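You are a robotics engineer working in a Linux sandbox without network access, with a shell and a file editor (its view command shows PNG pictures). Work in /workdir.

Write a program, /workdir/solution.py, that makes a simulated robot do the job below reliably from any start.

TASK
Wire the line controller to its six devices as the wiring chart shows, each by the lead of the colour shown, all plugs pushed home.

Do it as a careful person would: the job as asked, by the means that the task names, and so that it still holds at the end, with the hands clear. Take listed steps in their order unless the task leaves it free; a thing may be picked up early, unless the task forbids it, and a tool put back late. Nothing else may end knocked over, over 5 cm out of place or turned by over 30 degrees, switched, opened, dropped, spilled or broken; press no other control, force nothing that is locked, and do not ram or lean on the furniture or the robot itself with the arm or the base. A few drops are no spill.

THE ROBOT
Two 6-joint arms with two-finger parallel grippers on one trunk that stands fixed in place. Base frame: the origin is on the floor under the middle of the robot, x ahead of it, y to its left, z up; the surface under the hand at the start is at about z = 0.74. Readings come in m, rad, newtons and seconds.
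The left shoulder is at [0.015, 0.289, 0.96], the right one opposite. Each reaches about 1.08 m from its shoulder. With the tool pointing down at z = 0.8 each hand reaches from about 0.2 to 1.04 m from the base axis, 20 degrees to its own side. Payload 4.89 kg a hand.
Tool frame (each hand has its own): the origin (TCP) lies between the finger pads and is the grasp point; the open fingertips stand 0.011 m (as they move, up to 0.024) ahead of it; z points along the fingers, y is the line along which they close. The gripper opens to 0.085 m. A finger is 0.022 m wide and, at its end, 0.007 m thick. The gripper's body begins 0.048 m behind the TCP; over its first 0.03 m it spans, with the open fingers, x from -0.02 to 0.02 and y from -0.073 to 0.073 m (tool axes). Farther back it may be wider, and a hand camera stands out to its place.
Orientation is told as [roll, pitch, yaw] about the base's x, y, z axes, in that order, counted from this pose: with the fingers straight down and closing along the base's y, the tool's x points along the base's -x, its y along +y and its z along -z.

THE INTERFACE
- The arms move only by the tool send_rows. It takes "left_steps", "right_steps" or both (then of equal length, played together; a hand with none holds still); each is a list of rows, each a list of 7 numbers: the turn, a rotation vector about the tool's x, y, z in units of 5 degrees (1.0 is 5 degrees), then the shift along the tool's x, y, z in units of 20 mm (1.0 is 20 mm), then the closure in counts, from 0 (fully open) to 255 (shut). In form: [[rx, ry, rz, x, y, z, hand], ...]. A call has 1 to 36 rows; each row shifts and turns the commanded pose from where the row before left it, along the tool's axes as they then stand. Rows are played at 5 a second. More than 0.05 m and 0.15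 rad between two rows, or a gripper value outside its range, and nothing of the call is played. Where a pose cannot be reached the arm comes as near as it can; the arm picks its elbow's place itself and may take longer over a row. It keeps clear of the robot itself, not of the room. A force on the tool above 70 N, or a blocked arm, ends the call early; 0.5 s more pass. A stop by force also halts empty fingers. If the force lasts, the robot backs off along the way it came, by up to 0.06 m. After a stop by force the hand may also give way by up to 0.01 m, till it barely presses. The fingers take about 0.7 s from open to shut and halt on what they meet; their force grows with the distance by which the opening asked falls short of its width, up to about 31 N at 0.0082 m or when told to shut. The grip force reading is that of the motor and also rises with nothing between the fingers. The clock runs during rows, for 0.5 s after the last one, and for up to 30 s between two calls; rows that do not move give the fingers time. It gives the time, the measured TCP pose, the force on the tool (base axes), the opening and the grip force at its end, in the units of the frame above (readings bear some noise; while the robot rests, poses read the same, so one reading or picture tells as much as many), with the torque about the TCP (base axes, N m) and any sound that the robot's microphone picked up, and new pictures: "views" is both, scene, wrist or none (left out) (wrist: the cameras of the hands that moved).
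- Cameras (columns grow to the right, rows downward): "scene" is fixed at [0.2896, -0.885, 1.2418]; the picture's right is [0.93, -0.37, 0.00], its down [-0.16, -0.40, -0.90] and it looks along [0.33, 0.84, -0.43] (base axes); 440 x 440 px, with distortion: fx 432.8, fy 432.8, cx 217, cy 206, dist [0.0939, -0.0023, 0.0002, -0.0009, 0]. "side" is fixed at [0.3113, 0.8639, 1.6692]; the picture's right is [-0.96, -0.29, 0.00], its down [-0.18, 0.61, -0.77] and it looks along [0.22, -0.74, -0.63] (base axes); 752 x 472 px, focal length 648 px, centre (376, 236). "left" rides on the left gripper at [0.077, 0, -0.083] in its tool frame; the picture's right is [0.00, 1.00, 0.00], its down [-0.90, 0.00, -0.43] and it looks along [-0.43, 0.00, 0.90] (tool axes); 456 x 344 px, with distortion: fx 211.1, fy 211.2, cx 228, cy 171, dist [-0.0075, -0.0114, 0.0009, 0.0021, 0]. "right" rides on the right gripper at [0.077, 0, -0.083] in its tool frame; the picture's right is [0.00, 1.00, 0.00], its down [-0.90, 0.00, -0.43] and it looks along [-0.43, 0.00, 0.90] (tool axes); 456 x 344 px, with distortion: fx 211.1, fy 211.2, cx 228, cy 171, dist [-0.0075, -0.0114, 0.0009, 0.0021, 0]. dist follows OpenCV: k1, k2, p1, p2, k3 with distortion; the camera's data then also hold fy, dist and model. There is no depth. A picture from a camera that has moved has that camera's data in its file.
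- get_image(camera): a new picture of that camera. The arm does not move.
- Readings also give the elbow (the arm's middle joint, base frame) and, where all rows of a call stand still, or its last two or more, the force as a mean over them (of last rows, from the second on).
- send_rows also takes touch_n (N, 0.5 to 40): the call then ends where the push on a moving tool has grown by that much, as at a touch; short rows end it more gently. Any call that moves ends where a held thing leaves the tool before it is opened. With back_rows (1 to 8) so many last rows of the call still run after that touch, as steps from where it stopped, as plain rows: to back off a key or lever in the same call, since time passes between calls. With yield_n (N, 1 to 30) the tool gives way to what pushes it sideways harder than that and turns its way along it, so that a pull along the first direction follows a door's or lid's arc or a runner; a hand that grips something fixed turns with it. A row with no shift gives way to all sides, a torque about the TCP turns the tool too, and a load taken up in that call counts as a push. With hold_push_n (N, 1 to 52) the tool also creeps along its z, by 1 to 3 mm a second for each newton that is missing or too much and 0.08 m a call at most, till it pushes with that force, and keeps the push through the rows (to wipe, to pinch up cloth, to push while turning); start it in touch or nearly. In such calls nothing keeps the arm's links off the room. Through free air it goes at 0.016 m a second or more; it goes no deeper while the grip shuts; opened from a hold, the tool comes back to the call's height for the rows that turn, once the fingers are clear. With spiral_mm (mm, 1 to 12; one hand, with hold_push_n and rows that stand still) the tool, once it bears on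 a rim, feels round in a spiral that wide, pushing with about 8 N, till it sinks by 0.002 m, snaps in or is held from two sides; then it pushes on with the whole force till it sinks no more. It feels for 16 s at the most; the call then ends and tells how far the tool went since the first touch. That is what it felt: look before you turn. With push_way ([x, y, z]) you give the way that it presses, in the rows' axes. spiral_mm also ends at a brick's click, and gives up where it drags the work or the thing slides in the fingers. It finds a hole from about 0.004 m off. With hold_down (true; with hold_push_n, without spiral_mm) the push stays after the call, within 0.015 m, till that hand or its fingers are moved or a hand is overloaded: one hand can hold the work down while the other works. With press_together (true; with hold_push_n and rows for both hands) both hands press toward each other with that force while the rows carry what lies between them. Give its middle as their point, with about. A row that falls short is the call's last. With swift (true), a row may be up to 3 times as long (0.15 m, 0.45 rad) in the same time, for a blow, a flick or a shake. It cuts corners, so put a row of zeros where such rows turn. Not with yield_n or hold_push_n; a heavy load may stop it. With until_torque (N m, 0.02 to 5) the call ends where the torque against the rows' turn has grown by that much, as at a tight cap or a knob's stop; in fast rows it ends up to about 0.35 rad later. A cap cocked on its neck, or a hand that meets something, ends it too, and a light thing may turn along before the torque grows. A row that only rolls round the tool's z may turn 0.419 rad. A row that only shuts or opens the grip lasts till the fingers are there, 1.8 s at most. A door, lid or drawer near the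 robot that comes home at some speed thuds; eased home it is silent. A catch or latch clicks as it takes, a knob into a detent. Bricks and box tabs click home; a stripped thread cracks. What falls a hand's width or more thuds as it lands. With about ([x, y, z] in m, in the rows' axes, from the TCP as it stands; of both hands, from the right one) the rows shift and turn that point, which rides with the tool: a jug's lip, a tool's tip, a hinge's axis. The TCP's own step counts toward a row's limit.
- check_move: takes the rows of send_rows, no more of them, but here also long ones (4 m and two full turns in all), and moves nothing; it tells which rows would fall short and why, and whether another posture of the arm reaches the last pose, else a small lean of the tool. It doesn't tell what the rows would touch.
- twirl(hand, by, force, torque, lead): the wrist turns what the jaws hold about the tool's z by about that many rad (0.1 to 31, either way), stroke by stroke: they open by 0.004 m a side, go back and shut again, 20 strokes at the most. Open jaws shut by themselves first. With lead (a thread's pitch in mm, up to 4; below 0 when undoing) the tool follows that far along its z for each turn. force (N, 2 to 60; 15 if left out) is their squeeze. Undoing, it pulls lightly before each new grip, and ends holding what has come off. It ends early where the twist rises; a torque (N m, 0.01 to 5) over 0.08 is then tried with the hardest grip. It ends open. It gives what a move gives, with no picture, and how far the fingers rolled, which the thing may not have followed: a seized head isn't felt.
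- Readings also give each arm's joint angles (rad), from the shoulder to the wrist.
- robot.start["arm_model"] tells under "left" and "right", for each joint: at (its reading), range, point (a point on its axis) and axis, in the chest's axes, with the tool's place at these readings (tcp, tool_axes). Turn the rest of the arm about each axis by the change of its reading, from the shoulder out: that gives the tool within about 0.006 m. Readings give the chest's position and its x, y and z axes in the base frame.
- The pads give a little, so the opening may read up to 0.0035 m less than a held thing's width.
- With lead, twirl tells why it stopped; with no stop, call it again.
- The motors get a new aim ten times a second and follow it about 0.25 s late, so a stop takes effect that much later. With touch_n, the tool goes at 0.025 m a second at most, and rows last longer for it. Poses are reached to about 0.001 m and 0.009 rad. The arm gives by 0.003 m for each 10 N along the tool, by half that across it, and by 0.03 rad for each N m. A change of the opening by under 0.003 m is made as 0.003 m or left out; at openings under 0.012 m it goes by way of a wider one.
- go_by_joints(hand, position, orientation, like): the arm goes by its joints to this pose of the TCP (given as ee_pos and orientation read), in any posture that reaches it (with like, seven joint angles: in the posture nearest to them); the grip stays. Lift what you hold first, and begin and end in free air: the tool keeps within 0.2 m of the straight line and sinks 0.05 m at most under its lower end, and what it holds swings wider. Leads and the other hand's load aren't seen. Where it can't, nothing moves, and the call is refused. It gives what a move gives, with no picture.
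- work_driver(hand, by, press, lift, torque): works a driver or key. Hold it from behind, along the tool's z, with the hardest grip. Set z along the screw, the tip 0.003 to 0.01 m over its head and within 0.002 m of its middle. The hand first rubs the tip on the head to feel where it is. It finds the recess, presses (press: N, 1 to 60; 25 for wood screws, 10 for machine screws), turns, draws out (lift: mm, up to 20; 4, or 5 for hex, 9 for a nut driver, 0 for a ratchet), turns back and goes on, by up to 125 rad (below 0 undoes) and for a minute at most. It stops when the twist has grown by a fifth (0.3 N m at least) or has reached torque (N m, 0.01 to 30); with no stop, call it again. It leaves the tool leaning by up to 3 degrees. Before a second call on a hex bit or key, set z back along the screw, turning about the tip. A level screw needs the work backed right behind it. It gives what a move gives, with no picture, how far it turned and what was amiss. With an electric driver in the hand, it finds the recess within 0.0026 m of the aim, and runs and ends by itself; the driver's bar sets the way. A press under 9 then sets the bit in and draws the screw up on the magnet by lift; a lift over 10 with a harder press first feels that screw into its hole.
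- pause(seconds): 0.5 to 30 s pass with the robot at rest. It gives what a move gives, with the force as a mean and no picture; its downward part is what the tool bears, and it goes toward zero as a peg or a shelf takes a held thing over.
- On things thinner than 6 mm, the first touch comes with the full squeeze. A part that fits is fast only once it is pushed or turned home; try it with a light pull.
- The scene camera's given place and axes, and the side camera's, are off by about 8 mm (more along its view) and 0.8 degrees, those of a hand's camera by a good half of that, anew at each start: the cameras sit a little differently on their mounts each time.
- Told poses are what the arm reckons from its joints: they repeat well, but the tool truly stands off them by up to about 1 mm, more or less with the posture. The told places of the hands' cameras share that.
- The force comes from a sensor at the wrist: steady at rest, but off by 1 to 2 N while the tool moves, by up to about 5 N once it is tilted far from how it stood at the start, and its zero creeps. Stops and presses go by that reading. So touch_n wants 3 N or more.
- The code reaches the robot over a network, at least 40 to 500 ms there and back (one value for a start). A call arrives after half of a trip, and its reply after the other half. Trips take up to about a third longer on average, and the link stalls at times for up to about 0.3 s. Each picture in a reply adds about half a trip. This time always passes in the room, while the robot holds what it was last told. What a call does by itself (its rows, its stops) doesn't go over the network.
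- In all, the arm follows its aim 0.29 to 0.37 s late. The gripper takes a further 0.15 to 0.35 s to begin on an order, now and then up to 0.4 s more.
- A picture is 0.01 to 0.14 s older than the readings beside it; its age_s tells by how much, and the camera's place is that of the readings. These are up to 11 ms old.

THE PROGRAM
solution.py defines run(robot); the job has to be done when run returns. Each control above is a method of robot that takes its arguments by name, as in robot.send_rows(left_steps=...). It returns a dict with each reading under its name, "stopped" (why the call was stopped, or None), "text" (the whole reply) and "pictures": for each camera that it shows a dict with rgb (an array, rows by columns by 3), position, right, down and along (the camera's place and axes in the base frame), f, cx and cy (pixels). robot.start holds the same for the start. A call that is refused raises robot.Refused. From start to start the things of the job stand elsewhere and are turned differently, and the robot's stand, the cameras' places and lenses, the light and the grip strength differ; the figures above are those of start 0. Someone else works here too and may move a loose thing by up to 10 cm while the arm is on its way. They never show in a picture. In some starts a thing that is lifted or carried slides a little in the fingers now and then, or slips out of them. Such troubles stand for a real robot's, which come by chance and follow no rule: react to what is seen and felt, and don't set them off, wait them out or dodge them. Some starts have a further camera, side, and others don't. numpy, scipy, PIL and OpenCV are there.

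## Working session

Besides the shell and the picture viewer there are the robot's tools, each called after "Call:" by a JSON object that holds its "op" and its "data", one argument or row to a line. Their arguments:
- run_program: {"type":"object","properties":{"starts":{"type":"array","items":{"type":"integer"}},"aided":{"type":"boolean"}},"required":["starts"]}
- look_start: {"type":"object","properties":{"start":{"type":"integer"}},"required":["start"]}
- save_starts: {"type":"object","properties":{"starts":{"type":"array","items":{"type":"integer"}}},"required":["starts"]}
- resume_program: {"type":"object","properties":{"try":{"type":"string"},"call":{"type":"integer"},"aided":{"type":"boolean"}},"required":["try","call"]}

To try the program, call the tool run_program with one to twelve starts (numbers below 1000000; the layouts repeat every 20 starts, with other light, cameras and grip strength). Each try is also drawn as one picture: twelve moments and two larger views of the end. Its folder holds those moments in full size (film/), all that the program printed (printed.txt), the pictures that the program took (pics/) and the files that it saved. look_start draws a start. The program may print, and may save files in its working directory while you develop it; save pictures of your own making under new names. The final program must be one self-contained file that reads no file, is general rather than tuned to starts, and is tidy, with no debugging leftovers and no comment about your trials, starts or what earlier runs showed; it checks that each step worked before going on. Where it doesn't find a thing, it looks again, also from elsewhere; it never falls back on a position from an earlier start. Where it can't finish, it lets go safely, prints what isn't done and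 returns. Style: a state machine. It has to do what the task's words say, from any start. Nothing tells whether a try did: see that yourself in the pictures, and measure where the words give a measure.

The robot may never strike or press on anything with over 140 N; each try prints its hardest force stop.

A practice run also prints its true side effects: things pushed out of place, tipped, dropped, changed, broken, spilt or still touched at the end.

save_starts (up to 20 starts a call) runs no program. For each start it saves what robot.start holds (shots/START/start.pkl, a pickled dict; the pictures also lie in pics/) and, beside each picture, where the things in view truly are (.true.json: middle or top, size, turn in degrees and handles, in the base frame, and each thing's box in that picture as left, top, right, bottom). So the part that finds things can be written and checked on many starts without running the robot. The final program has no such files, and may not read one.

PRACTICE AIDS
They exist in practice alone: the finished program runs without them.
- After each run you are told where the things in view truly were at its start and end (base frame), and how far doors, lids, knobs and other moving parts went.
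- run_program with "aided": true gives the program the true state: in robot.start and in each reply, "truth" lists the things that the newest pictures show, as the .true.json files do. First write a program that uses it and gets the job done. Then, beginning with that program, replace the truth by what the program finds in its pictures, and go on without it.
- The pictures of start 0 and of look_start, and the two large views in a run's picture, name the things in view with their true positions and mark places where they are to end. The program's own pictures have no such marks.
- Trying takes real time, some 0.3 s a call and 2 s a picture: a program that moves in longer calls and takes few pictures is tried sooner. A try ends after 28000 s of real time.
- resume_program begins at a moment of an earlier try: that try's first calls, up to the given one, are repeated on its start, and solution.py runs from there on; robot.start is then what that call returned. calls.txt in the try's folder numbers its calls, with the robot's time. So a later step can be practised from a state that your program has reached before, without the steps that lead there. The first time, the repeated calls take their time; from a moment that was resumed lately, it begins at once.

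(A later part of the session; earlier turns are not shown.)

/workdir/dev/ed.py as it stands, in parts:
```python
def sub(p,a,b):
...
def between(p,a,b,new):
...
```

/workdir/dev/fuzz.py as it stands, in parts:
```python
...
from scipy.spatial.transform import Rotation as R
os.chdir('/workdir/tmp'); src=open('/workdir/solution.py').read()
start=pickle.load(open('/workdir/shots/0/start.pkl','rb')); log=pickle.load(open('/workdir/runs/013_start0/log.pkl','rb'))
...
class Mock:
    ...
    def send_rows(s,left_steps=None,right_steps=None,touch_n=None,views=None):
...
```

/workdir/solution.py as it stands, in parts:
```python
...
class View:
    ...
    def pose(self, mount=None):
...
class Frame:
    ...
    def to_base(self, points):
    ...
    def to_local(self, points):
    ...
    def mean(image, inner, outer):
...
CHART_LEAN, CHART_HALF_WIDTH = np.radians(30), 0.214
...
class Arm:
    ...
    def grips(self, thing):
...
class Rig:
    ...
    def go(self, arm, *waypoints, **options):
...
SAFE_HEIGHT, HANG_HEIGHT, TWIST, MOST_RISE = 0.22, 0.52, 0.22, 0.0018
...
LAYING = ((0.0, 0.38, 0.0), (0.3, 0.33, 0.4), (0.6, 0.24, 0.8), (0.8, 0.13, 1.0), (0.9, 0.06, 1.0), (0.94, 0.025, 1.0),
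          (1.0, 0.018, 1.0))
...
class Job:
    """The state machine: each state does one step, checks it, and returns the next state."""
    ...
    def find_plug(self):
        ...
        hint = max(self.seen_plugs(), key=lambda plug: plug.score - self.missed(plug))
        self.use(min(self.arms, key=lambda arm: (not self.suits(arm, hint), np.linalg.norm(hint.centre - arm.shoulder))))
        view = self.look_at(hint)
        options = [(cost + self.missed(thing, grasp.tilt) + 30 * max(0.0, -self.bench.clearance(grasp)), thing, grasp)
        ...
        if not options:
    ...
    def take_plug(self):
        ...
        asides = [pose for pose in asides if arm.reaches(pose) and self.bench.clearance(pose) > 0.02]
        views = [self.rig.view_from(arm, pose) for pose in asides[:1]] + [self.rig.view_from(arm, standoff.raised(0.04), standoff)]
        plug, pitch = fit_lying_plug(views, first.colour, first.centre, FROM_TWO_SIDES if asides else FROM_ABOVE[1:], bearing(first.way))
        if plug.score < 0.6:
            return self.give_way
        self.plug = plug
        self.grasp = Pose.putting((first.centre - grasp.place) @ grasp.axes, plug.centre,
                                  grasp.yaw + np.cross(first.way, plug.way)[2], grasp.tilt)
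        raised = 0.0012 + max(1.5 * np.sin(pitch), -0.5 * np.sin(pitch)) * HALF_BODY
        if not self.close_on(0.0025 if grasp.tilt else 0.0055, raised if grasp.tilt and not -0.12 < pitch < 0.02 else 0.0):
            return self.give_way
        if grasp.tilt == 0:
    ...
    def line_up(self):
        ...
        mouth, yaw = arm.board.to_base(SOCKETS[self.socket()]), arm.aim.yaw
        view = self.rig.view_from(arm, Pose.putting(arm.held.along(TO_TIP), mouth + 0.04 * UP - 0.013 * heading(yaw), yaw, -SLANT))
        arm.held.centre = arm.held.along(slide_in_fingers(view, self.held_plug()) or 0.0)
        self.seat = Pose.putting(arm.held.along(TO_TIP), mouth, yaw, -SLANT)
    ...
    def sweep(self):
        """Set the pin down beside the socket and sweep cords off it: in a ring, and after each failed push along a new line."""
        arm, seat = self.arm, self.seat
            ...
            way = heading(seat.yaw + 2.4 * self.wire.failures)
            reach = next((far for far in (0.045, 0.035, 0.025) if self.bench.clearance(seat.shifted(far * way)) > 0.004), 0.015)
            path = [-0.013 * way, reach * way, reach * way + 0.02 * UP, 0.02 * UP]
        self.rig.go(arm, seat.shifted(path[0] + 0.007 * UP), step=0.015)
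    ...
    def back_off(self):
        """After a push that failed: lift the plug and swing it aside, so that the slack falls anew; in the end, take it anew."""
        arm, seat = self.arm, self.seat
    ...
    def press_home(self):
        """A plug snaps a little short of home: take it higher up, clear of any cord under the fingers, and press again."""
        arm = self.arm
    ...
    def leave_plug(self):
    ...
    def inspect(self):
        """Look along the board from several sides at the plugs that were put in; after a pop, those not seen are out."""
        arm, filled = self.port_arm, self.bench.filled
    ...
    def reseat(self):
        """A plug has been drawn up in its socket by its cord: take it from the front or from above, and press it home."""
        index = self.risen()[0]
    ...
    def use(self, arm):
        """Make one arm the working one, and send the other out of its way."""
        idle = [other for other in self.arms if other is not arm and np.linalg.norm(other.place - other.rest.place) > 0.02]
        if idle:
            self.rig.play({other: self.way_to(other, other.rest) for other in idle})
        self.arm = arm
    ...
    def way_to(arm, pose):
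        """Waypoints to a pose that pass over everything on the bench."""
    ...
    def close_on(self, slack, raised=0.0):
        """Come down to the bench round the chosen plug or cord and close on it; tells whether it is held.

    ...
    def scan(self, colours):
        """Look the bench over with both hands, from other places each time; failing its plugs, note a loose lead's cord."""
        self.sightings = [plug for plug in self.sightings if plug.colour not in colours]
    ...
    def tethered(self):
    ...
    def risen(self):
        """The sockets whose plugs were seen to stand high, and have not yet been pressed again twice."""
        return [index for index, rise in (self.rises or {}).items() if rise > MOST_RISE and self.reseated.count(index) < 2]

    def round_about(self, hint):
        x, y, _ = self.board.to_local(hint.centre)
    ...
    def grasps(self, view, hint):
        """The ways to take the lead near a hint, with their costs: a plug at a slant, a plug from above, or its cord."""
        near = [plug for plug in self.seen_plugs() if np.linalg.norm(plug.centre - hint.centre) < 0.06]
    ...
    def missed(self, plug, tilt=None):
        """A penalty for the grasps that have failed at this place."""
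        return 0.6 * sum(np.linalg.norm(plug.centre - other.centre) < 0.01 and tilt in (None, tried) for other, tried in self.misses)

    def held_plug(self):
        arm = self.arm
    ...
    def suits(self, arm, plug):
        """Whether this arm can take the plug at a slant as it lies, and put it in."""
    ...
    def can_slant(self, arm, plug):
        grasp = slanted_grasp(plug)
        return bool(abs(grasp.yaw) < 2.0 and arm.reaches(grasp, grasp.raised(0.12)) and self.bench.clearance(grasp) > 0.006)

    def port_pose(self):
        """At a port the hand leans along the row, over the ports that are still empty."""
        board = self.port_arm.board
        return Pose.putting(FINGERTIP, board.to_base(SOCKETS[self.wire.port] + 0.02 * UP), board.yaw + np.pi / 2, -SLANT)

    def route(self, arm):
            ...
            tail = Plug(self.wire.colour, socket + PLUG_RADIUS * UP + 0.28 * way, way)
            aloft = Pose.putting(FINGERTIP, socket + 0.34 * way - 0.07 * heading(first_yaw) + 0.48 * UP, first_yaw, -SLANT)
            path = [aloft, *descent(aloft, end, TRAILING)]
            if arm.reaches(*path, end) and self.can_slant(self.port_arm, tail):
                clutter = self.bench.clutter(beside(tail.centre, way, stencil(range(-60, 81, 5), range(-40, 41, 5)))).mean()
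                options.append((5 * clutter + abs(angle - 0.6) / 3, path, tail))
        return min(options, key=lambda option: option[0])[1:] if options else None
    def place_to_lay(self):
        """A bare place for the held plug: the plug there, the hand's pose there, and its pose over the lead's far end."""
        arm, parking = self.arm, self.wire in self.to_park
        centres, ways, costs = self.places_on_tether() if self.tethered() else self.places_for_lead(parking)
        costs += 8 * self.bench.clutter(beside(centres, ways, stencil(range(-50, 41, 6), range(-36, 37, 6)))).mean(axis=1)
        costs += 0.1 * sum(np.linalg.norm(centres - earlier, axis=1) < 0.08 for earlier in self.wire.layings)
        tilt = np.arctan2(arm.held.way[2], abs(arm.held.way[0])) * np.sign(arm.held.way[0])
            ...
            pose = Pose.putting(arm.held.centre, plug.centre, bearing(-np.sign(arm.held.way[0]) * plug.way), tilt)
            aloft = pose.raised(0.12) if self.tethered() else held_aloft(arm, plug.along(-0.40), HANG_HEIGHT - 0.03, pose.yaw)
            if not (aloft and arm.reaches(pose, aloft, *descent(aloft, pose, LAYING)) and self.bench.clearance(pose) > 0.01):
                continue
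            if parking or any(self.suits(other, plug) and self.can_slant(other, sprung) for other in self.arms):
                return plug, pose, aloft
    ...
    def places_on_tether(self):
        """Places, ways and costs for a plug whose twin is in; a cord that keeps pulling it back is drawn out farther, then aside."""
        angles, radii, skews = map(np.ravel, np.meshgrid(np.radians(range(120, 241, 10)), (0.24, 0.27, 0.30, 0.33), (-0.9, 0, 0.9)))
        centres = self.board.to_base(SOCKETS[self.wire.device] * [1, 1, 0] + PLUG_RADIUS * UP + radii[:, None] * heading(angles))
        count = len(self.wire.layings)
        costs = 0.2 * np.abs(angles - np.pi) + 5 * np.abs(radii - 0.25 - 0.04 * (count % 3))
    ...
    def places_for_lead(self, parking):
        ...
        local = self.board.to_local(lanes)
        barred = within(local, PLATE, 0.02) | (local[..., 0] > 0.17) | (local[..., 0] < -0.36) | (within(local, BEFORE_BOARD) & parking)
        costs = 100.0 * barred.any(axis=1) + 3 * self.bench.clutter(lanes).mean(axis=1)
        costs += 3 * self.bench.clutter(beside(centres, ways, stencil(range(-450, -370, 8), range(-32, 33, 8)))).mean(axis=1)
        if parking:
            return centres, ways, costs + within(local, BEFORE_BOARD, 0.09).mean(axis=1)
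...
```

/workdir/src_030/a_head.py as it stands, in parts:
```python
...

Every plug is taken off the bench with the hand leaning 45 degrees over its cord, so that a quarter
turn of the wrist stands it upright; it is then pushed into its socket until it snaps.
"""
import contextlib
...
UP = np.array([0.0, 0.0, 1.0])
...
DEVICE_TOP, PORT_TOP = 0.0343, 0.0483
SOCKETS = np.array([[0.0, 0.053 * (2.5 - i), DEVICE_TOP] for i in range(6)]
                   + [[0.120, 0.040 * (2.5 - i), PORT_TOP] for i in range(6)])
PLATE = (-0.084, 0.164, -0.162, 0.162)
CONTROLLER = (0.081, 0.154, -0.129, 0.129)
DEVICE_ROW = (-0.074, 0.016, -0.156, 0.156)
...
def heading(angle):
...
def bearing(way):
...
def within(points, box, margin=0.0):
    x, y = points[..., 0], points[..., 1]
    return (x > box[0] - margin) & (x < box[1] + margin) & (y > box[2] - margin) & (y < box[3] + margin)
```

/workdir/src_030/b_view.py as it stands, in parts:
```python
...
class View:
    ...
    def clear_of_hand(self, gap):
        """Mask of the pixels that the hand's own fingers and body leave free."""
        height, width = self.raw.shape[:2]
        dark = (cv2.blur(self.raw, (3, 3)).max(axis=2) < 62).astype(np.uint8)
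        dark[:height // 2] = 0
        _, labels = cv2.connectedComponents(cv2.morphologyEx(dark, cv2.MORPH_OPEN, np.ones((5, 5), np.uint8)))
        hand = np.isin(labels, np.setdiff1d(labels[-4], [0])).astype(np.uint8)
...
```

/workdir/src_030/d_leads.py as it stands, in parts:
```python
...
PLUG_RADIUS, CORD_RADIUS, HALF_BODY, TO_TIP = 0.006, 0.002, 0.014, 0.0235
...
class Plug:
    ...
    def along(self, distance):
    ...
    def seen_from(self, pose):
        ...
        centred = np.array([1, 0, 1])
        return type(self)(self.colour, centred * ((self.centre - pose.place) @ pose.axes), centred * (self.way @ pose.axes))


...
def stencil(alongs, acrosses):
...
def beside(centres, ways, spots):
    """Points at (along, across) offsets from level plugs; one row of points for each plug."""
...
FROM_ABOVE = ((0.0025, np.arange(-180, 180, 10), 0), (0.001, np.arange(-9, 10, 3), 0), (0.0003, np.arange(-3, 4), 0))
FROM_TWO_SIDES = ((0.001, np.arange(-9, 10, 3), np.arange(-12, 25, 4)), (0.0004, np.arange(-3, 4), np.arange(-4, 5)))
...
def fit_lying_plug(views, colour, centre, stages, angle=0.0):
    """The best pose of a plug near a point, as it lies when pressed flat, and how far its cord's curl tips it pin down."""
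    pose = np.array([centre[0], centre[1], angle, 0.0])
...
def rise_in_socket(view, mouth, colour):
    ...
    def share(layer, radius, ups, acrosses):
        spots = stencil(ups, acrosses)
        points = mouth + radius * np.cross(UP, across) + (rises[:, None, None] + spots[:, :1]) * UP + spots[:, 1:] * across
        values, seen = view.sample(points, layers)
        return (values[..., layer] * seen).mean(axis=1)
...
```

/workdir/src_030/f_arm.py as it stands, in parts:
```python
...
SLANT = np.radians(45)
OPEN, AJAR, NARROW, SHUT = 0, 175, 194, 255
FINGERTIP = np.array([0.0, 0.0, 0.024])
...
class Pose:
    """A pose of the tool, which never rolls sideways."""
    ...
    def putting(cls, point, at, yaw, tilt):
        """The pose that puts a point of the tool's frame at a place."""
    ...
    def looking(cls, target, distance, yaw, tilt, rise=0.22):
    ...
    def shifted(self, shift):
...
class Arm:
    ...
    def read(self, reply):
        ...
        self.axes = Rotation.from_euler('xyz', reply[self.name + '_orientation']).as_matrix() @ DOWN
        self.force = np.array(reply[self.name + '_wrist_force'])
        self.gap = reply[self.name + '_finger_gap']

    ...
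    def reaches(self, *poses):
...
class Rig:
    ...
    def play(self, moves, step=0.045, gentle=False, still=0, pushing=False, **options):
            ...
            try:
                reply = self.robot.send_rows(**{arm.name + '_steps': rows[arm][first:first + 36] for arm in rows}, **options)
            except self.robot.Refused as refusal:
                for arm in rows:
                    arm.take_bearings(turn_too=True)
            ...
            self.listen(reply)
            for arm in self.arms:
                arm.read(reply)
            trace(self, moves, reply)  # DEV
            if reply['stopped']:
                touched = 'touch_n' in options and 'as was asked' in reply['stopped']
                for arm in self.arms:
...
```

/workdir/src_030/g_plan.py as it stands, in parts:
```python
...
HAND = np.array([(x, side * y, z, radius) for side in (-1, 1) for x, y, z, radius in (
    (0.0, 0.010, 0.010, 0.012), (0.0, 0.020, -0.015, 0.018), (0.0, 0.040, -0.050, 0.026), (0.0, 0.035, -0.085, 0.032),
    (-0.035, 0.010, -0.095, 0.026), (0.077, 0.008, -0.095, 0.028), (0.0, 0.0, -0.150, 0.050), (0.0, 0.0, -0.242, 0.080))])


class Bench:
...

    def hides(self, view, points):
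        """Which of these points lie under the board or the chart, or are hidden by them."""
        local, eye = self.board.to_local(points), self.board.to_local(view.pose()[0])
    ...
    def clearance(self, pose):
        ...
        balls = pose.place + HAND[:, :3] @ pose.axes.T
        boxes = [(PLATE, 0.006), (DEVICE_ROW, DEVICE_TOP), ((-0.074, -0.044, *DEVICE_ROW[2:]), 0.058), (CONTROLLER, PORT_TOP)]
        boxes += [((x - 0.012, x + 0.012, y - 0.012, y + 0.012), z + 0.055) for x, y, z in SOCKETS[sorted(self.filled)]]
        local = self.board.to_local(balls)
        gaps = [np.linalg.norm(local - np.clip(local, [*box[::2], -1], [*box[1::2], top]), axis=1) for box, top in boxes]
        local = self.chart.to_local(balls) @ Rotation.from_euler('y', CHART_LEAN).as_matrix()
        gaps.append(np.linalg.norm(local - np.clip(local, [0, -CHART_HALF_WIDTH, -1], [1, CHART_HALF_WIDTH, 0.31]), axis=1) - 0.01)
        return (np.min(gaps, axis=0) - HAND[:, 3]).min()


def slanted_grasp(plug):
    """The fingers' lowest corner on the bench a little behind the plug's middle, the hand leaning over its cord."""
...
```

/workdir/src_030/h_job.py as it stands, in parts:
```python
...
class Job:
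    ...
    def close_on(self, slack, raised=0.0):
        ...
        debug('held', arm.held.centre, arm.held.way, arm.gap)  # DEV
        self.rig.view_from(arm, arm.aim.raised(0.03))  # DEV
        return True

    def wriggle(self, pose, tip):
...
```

```bash
cd /workdir; cat dev/ed.py; cp solution.py tmp/final_before_wrap.py; cat > tmp/wrap.py <<'E'
exec(open('/workdir/dev/ed.py').read())
D,F,G='d_leads.py','f_arm.py','g_plan.py'
sub(D,"""        return type(self)(self.colour, centred * ((self.centre - pose.place) @ pose.axes), centred * (self.way @ pose.axes))
""","""        centre, way = (self.centre - pose.place) @ pose.axes, self.way @ pose.axes
        return type(self)(self.colour, centred * centre, centred * way)
""")
sub(D,'''"""The best pose of a plug near a point, as it lies when pressed flat, and how far its cord's curl tips it pin down."""''',
'''"""The best pose of a plug near a point, as it lies when pressed flat, and how far its cord tips it pin down."""''')
sub(D,"""        points = mouth + radius * np.cross(UP, across) + (rises[:, None, None] + spots[:, :1]) * UP + spots[:, 1:] * across
""","""        heights = rises[:, None, None] + spots[:, :1]
        points = mouth + radius * np.cross(UP, across) + heights * UP + spots[:, 1:] * across
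""")
sub(F,"""            try:
                reply = self.robot.send_rows(**{arm.name + '_steps': rows[arm][first:first + 36] for arm in rows}, **options)
""","""            steps = {arm.name + '_steps': rows[arm][first:first + 36] for arm in rows}
            try:
                reply = self.robot.send_rows(**steps, **options)
""")
sub(G,"""    (0.0, 0.010, 0.010, 0.012), (0.0, 0.020, -0.015, 0.018), (0.0, 0.040, -0.050, 0.026), (0.0, 0.035, -0.085, 0.032),
    (-0.035, 0.010, -0.095, 0.026), (0.077, 0.008, -0.095, 0.028), (0.0, 0.0, -0.150, 0.050), (0.0, 0.0, -0.242, 0.080))])
""","""    (0.0, 0.010, 0.010, 0.012), (0.0, 0.020, -0.015, 0.018), (0.0, 0.040, -0.050, 0.026),
    (0.0, 0.035, -0.085, 0.032), (-0.035, 0.010, -0.095, 0.026), (0.077, 0.008, -0.095, 0.028),
    (0.0, 0.0, -0.150, 0.050), (0.0, 0.0, -0.242, 0.080))])
""")
between(G,"        boxes = [(PLATE, 0.006)","def slanted_grasp","""        boxes = [(PLATE, 0.006), (DEVICE_ROW, DEVICE_TOP), ((-0.074, -0.044, *DEVICE_ROW[2:]), 0.058),
                 (CONTROLLER, PORT_TOP)]
        boxes += [((x - 0.012, x + 0.012, y - 0.012, y + 0.012), z + 0.055) for x, y, z in SOCKETS[sorted(self.filled)]]
        gaps = [distance_to_box(self.board.to_local(balls), box, top) for box, top in boxes]
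        on_chart = self.chart.to_local(balls) @ Rotation.from_euler('y', CHART_LEAN).as_matrix()
        gaps.append(distance_to_box(on_chart, (0.0, 1.0, -CHART_HALF_WIDTH, CHART_HALF_WIDTH), 0.31) - 0.01)
        return (np.min(gaps, axis=0) - HAND[:, 3]).min()


""")
sub('a_head.py',"""(y < box[3] + margin)

""","""(y < box[3] + margin)


def distance_to_box(points, box, top):
    return np.linalg.norm(points - np.clip(points, [*box[::2], -1], [*box[1::2], top]), axis=1)

""")
sub(H,"""        self.use(min(self.arms, key=lambda arm: (not self.suits(arm, hint), np.linalg.norm(hint.centre - arm.shoulder))))
""","""        nearest_first = sorted(self.arms, key=lambda arm: np.linalg.norm(hint.centre - arm.shoulder))
        self.use(max(nearest_first, key=lambda arm: self.suits(arm, hint)))
""")
sub(H,"""        views = [self.rig.view_from(arm, pose) for pose in asides[:1]] + [self.rig.view_from(arm, standoff.raised(0.04), standoff)]
        plug, pitch = fit_lying_plug(views, first.colour, first.centre, FROM_TWO_SIDES if asides else FROM_ABOVE[1:], bearing(first.way))
""","""        views = [self.rig.view_from(arm, pose) for pose in asides[:1]]
        views.append(self.rig.view_from(arm, standoff.raised(0.04), standoff))
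        stages = FROM_TWO_SIDES if asides else FROM_ABOVE[1:]
        plug, pitch = fit_lying_plug(views, first.colour, first.centre, stages, bearing(first.way))
""")
sub(H,"""        raised = 0.0012 + max(1.5 * np.sin(pitch), -0.5 * np.sin(pitch)) * HALF_BODY
        if not self.close_on(0.0025 if grasp.tilt else 0.0055, raised if grasp.tilt and not -0.12 < pitch < 0.02 else 0.0):
""","""        tipped = grasp.tilt and not -0.12 < pitch < 0.02
        raised = 0.0012 + max(1.5 * np.sin(pitch), -0.5 * np.sin(pitch)) * HALF_BODY if tipped else 0.0
        if not self.close_on(0.0025 if grasp.tilt else 0.0055, raised):
""")
sub(H,"""        view = self.rig.view_from(arm, Pose.putting(arm.held.along(TO_TIP), mouth + 0.04 * UP - 0.013 * heading(yaw), yaw, -SLANT))
""","""        over = mouth + 0.04 * UP - 0.013 * heading(yaw)
        view = self.rig.view_from(arm, Pose.putting(arm.held.along(TO_TIP), over, yaw, -SLANT))
""")
sub(H,'''"""Set the pin down beside the socket and sweep cords off it: in a ring, and after each failed push along a new line."""''',
'''"""Set the pin down beside the socket and sweep cords off it: in a ring, or after a failed push in a line."""''')
sub(H,"""            reach = next((far for far in (0.045, 0.035, 0.025) if self.bench.clearance(seat.shifted(far * way)) > 0.004), 0.015)
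""","""            clear = [far for far in (0.025, 0.035, 0.045) if self.bench.clearance(seat.shifted(far * way)) > 0.004]
            reach = max(clear, default=0.015)
""")
sub(H,'''"""After a push that failed: lift the plug and swing it aside, so that the slack falls anew; in the end, take it anew."""''',
'''"""After a failed push: swing the plug aside, so that the slack falls anew; in the end, lay it down."""''')
sub(H,'''"""A plug snaps a little short of home: take it higher up, clear of any cord under the fingers, and press again."""''',
'''"""A plug snaps a little short of home: take it higher up, clear of any cord below, and press again."""''')
sub(H,'''"""Look along the board from several sides at the plugs that were put in; after a pop, those not seen are out."""''',
'''"""Look from several sides at the plugs that were put in; after a pop, those not seen are out."""''')
sub(H,'''"""A plug has been drawn up in its socket by its cord: take it from the front or from above, and press it home."""''',
'''"""A plug stands high in its socket: take it from the front or from above, and press it home."""''')
sub(H,"""        idle = [other for other in self.arms if other is not arm and np.linalg.norm(other.place - other.rest.place) > 0.02]
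""","""        idle = [other for other in self.arms
                if other is not arm and np.linalg.norm(other.place - other.rest.place) > 0.02]
""")
sub(H,'''"""Look the bench over with both hands, from other places each time; failing its plugs, note a loose lead's cord."""''',
'''"""Look the bench over with both hands, from new places each time; failing its plugs, note a lead's cord."""''')
sub(H,"""            for arm in self.arms:
                arm.grip = OPEN
            poses = {arm: Pose.looking(self.board.to_base(aside + [x, 0.27 * arm.side, 0.0]), 0.34, 0.0, 0.15) for arm in self.arms}
            self.rig.play({arm: self.way_to(arm, pose) for arm, pose in poses.items()}, still=2)
""","""            moves = {}
            for arm in self.arms:
                arm.grip = OPEN
                target = self.board.to_base(aside + [x, 0.27 * arm.side, 0.0])
                moves[arm] = self.way_to(arm, Pose.looking(target, 0.34, 0.0, 0.15))
            self.rig.play(moves, still=2)
""")
sub(H,"""        return [index for index, rise in (self.rises or {}).items() if rise > MOST_RISE and self.reseated.count(index) < 2]
""","""        return [index for index, rise in (self.rises or {}).items()
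                if rise > MOST_RISE and self.reseated.count(index) < 2]
""")
sub(H,'''"""The ways to take the lead near a hint, with their costs: a plug at a slant, a plug from above, or its cord."""''',
'''"""The ways to take the lead near a hint, with their costs: a plug at a slant or from above, or its cord."""''')
sub(H,"""        return 0.6 * sum(np.linalg.norm(plug.centre - other.centre) < 0.01 and tilt in (None, tried) for other, tried in self.misses)
""","""        return 0.6 * sum(np.linalg.norm(plug.centre - other.centre) < 0.01 and tilt in (None, tried)
                         for other, tried in self.misses)
""")
sub(H,"""        return bool(abs(grasp.yaw) < 2.0 and arm.reaches(grasp, grasp.raised(0.12)) and self.bench.clearance(grasp) > 0.006)
""","""        return bool(abs(grasp.yaw) < 2.0 and arm.reaches(grasp, grasp.raised(0.12))
                    and self.bench.clearance(grasp) > 0.006)
""")
sub(H,"""        return Pose.putting(FINGERTIP, board.to_base(SOCKETS[self.wire.port] + 0.02 * UP), board.yaw + np.pi / 2, -SLANT)
""","""        over = board.to_base(SOCKETS[self.wire.port] + 0.02 * UP)
        return Pose.putting(FINGERTIP, over, board.yaw + np.pi / 2, -SLANT)
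""")
sub(H,"""            aloft = Pose.putting(FINGERTIP, socket + 0.34 * way - 0.07 * heading(first_yaw) + 0.48 * UP, first_yaw, -SLANT)
""","""            over = socket + 0.34 * way - 0.07 * heading(first_yaw) + 0.48 * UP
            aloft = Pose.putting(FINGERTIP, over, first_yaw, -SLANT)
""")
sub(H,"""                clutter = self.bench.clutter(beside(tail.centre, way, stencil(range(-60, 81, 5), range(-40, 41, 5)))).mean()
""","""                clutter = self.bench.clutter_round(tail.centre, way, range(-60, 81, 5), range(-40, 41, 5))[0]
""")
sub(G,"""    def hides(self, view, points):
""","""    def clutter_round(self, centres, ways, alongs, acrosses):
        \"\"\"For each of these poses of a plug, the cluttered share of a patch given in millimetres from it.\"\"\"
        return self.clutter(beside(centres, ways, stencil(alongs, acrosses))).mean(axis=1)

    def hides(self, view, points):
""")
sub(H,'''"""A bare place for the held plug: the plug there, the hand's pose there, and its pose over the lead's far end."""''',
'''"""A bare place for the held plug: the plug there, the hand's pose there, and its pose over the lead's end."""''')
sub(H,"""        costs += 8 * self.bench.clutter(beside(centres, ways, stencil(range(-50, 41, 6), range(-36, 37, 6)))).mean(axis=1)
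""","""        costs += 8 * self.bench.clutter_round(centres, ways, range(-50, 41, 6), range(-36, 37, 6))
""")
sub(H,"""            aloft = pose.raised(0.12) if self.tethered() else held_aloft(arm, plug.along(-0.40), HANG_HEIGHT - 0.03, pose.yaw)
            if not (aloft and arm.reaches(pose, aloft, *descent(aloft, pose, LAYING)) and self.bench.clearance(pose) > 0.01):
                continue
""","""            aloft = (pose.raised(0.12) if self.tethered()
                     else held_aloft(arm, plug.along(-0.40), HANG_HEIGHT - 0.03, pose.yaw))
            if not (aloft and arm.reaches(pose, aloft, *descent(aloft, pose, LAYING))
                    and self.bench.clearance(pose) > 0.01):
                continue
""")
sub(H,'''"""Places, ways and costs for a plug whose twin is in; a cord that keeps pulling it back is drawn out farther, then aside."""''',
'''"""Places, ways and costs for a plug whose twin is in; one that springs back goes farther out, then aside."""''')
sub(H,"""        angles, radii, skews = map(np.ravel, np.meshgrid(np.radians(range(120, 241, 10)), (0.24, 0.27, 0.30, 0.33), (-0.9, 0, 0.9)))
        centres = self.board.to_base(SOCKETS[self.wire.device] * [1, 1, 0] + PLUG_RADIUS * UP + radii[:, None] * heading(angles))
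""","""        choices = np.meshgrid(np.radians(range(120, 241, 10)), (0.24, 0.27, 0.30, 0.33), (-0.9, 0, 0.9))
        angles, radii, skews = map(np.ravel, choices)
        foot = SOCKETS[self.wire.device] * [1, 1, 0] + PLUG_RADIUS * UP
        centres = self.board.to_base(foot + radii[:, None] * heading(angles))
""")
sub(H,"""        barred = within(local, PLATE, 0.02) | (local[..., 0] > 0.17) | (local[..., 0] < -0.36) | (within(local, BEFORE_BOARD) & parking)
""","""        barred = (within(local, PLATE, 0.02) | (local[..., 0] > 0.17) | (local[..., 0] < -0.36)
                  | (within(local, BEFORE_BOARD) & parking))
""")
sub(H,"""        costs += 3 * self.bench.clutter(beside(centres, ways, stencil(range(-450, -370, 8), range(-32, 33, 8)))).mean(axis=1)
""","""        costs += 3 * self.bench.clutter_round(centres, ways, range(-450, -370, 8), range(-32, 33, 8))
""")
E
python tmp/wrap.py && python dev/build.py final && awk 'length>120 {print FNR": "length": "$0}' solution.py; diff tmp/final_before_wrap.py solution.py | grep -A12 "boxes = " | head -50
```

```text
def sub(p,a,b):
    p='/workdir/src/'+p; s=open(p).read(); assert s.count(a)==1,(p,a,s.count(a)); open(p,'w').write(s.replace(a,b))
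def between(p,a,b,new):
    p='/workdir/src/'+p; s=open(p).read(); i=s.index(a); j=s.index(b,i) if b else len(s); open(p,'w').write(s[:i]+new+s[j:])
H='h_job.py'
1468 lines
<         boxes = [(PLATE, 0.006), (DEVICE_ROW, DEVICE_TOP), ((-0.074, -0.044, *DEVICE_ROW[2:]), 0.058), (CONTROLLER, PORT_TOP)]
---
>         boxes = [(PLATE, 0.006), (DEVICE_ROW, DEVICE_TOP), ((-0.074, -0.044, *DEVICE_ROW[2:]), 0.058),
>                  (CONTROLLER, PORT_TOP)]
763,766c776,778
<         local = self.board.to_local(balls)
<         gaps = [np.linalg.norm(local - np.clip(local, [*box[::2], -1], [*box[1::2], top]), axis=1) for box, top in boxes]
<         local = self.chart.to_local(balls) @ Rotation.from_euler('y', CHART_LEAN).as_matrix()
<         gaps.append(np.linalg.norm(local - np.clip(local, [0, -CHART_HALF_WIDTH, -1], [1, CHART_HALF_WIDTH, 0.31]), axis=1) - 0.01)
---
>         gaps = [distance_to_box(self.board.to_local(balls), box, top) for box, top in boxes]
>         on_chart = self.chart.to_local(balls) @ Rotation.from_euler('y', CHART_LEAN).as_matrix()
>         gaps.append(distance_to_box(on_chart, (0.0, 1.0, -CHART_HALF_WIDTH, CHART_HALF_WIDTH), 0.31) - 0.01)
928c940,941
<         self.use(min(self.arms, key=lambda arm: (not self.suits(arm, hint), np.linalg.norm(hint.centre - arm.shoulder))))
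```

```bash
cd /workdir; cat > tmp/e2.py <<'E'
exec(open('/workdir/dev/ed.py').read())
sub(H,"""        self.rig.view_from(arm, arm.aim.raised(0.03))  # DEV
        return True
""","""        self.rig.go(arm, arm.aim.raised(0.03), still=2)
        self.rig.view(arm)  # DEV
        return arm.grips(self.plug)
""")
sub(H,'''"""Come down to the bench round the chosen plug or cord and close on it; tells whether it is held.''',
'''"""Come down to the bench round the chosen plug or cord, close on it and lift it; tells whether it is held.''')
sub('a_head.py','''Every plug is taken off the bench with the hand leaning 45 degrees over its cord, so that a quarter
turn of the wrist stands it upright; it is then pushed into its socket until it snaps.
''','''The hand cameras find the board, read the chart and find the leads. Every plug is taken off the bench
with the hand leaning 45 degrees over its cord, so that a quarter turn of the wrist stands it upright;
it is then pushed into its socket until it snaps. A plug that cannot be taken so is laid out anew first.
At the end the height of each plug in its socket is measured, and one that stands high is pressed again.

The states are methods of Job. For each plug they run: next_plug, find_plug, take_plug, carry_to_device
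or carry_to_port, line_up, sweep, push_in, press_home, leave_plug. The others deal with what goes amiss.
''')
E
python tmp/e2.py && python dev/build.py final && awk 'length>120 {print FNR": "length": "$0}' solution.py; python - <<'E'
import ast,re,collections
src=open('/workdir/solution.py').read()
t=ast.parse(src)
names=collections.Counter(re.findall(r'[A-Za-z_][A-Za-z_0-9]*',src))
# defined but used once
defs=set()
for n in ast.walk(t):
    if isinstance(n,(ast.FunctionDef,ast.ClassDef)): defs.add(n.name)
    if isinstance(n,ast.Name) and isinstance(n.ctx,ast.Store): defs.add(n.id)
    if isinstance(n,ast.Attribute) and isinstance(n.ctx,ast.Store): defs.add(n.attr)
print('once:',[d for d in defs if names[d]<2])
# unused locals
for f in ast.walk(t):
    if isinstance(f,ast.FunctionDef):
        st={n.id for n in ast.walk(f) if isinstance(n,ast.Name) and isinstance(n.ctx,ast.Store)}|{a.arg for a in f.args.args}
        ld={n.id for n in ast.walk(f) if isinstance(n,ast.Name) and isinstance(n.ctx,ast.Load)}
        u=st-ld-{'_','self','cls'}
        if u: print(f.name,u)
# attributes stored never loaded
st={n.attr for n in ast.walk(t) if isinstance(n,ast.Attribute) and isinstance(n.ctx,ast.Store)}
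ld={n.attr for n in ast.walk(t) if isinstance(n,ast.Attribute) and isinstance(n.ctx,ast.Load)}
print('attrs',st-ld)
print([l for l in src.splitlines() if re.search(r'debug|peek|trace|DEV\b|open\(|pickle',l)])
print(re.findall(r'\n\n\n\n',src), src.endswith('\n'), repr(src[-80:]))
E
time python dev/fuzz.py 3 2>&1 | tail -12 | cut -c1-250
```

```text
1474 lines
once: ['width', 'force']
clear_of_hand {'width'}
attrs {'force'}
[]
[] True " reason:\n            print('giving up:', reason)\n            state = job.finish\n"
0 0 809 ['12 of 12 plugs are seen to be home']
1 0.15 1014 ['12 of 12 plugs are seen to be home']
2 0.3 1647 ['not done: the yellow lead is not in its port', 'not done: the orange lead is not in its device', 'not done: the orange lead is not in its port', '6 of 12 plugs are seen to be home']
{}
real	0m50.785s
user	0m47.463s
sys	0m4.217s
```

```bash
cd /workdir; cat > tmp/e3.py <<'E'
exec(open('/workdir/dev/ed.py').read())
sub('f_arm.py',"""        self.force = np.array(reply[self.name + '_wrist_force'])
""","""        self.force = np.array(reply[self.name + '_wrist_force'])  # DEV
""")
sub('b_view.py',"""        height, width = self.raw.shape[:2]
        dark = (cv2.blur(self.raw, (3, 3)).max(axis=2) < 62).astype(np.uint8)
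        dark[:height // 2] = 0
""","""        dark = (cv2.blur(self.raw, (3, 3)).max(axis=2) < 62).astype(np.uint8)
        dark[:len(dark) // 2] = 0
""")
E
python tmp/e3.py && python dev/build.py final && python dev/fuzz.py 1 | tail -3; rm -rf src_031; cp -r src src_031; cp solution.py tmp/final_031.py
```

```text
1472 lines
0 0 809 ['12 of 12 plugs are seen to be home']
{}
```

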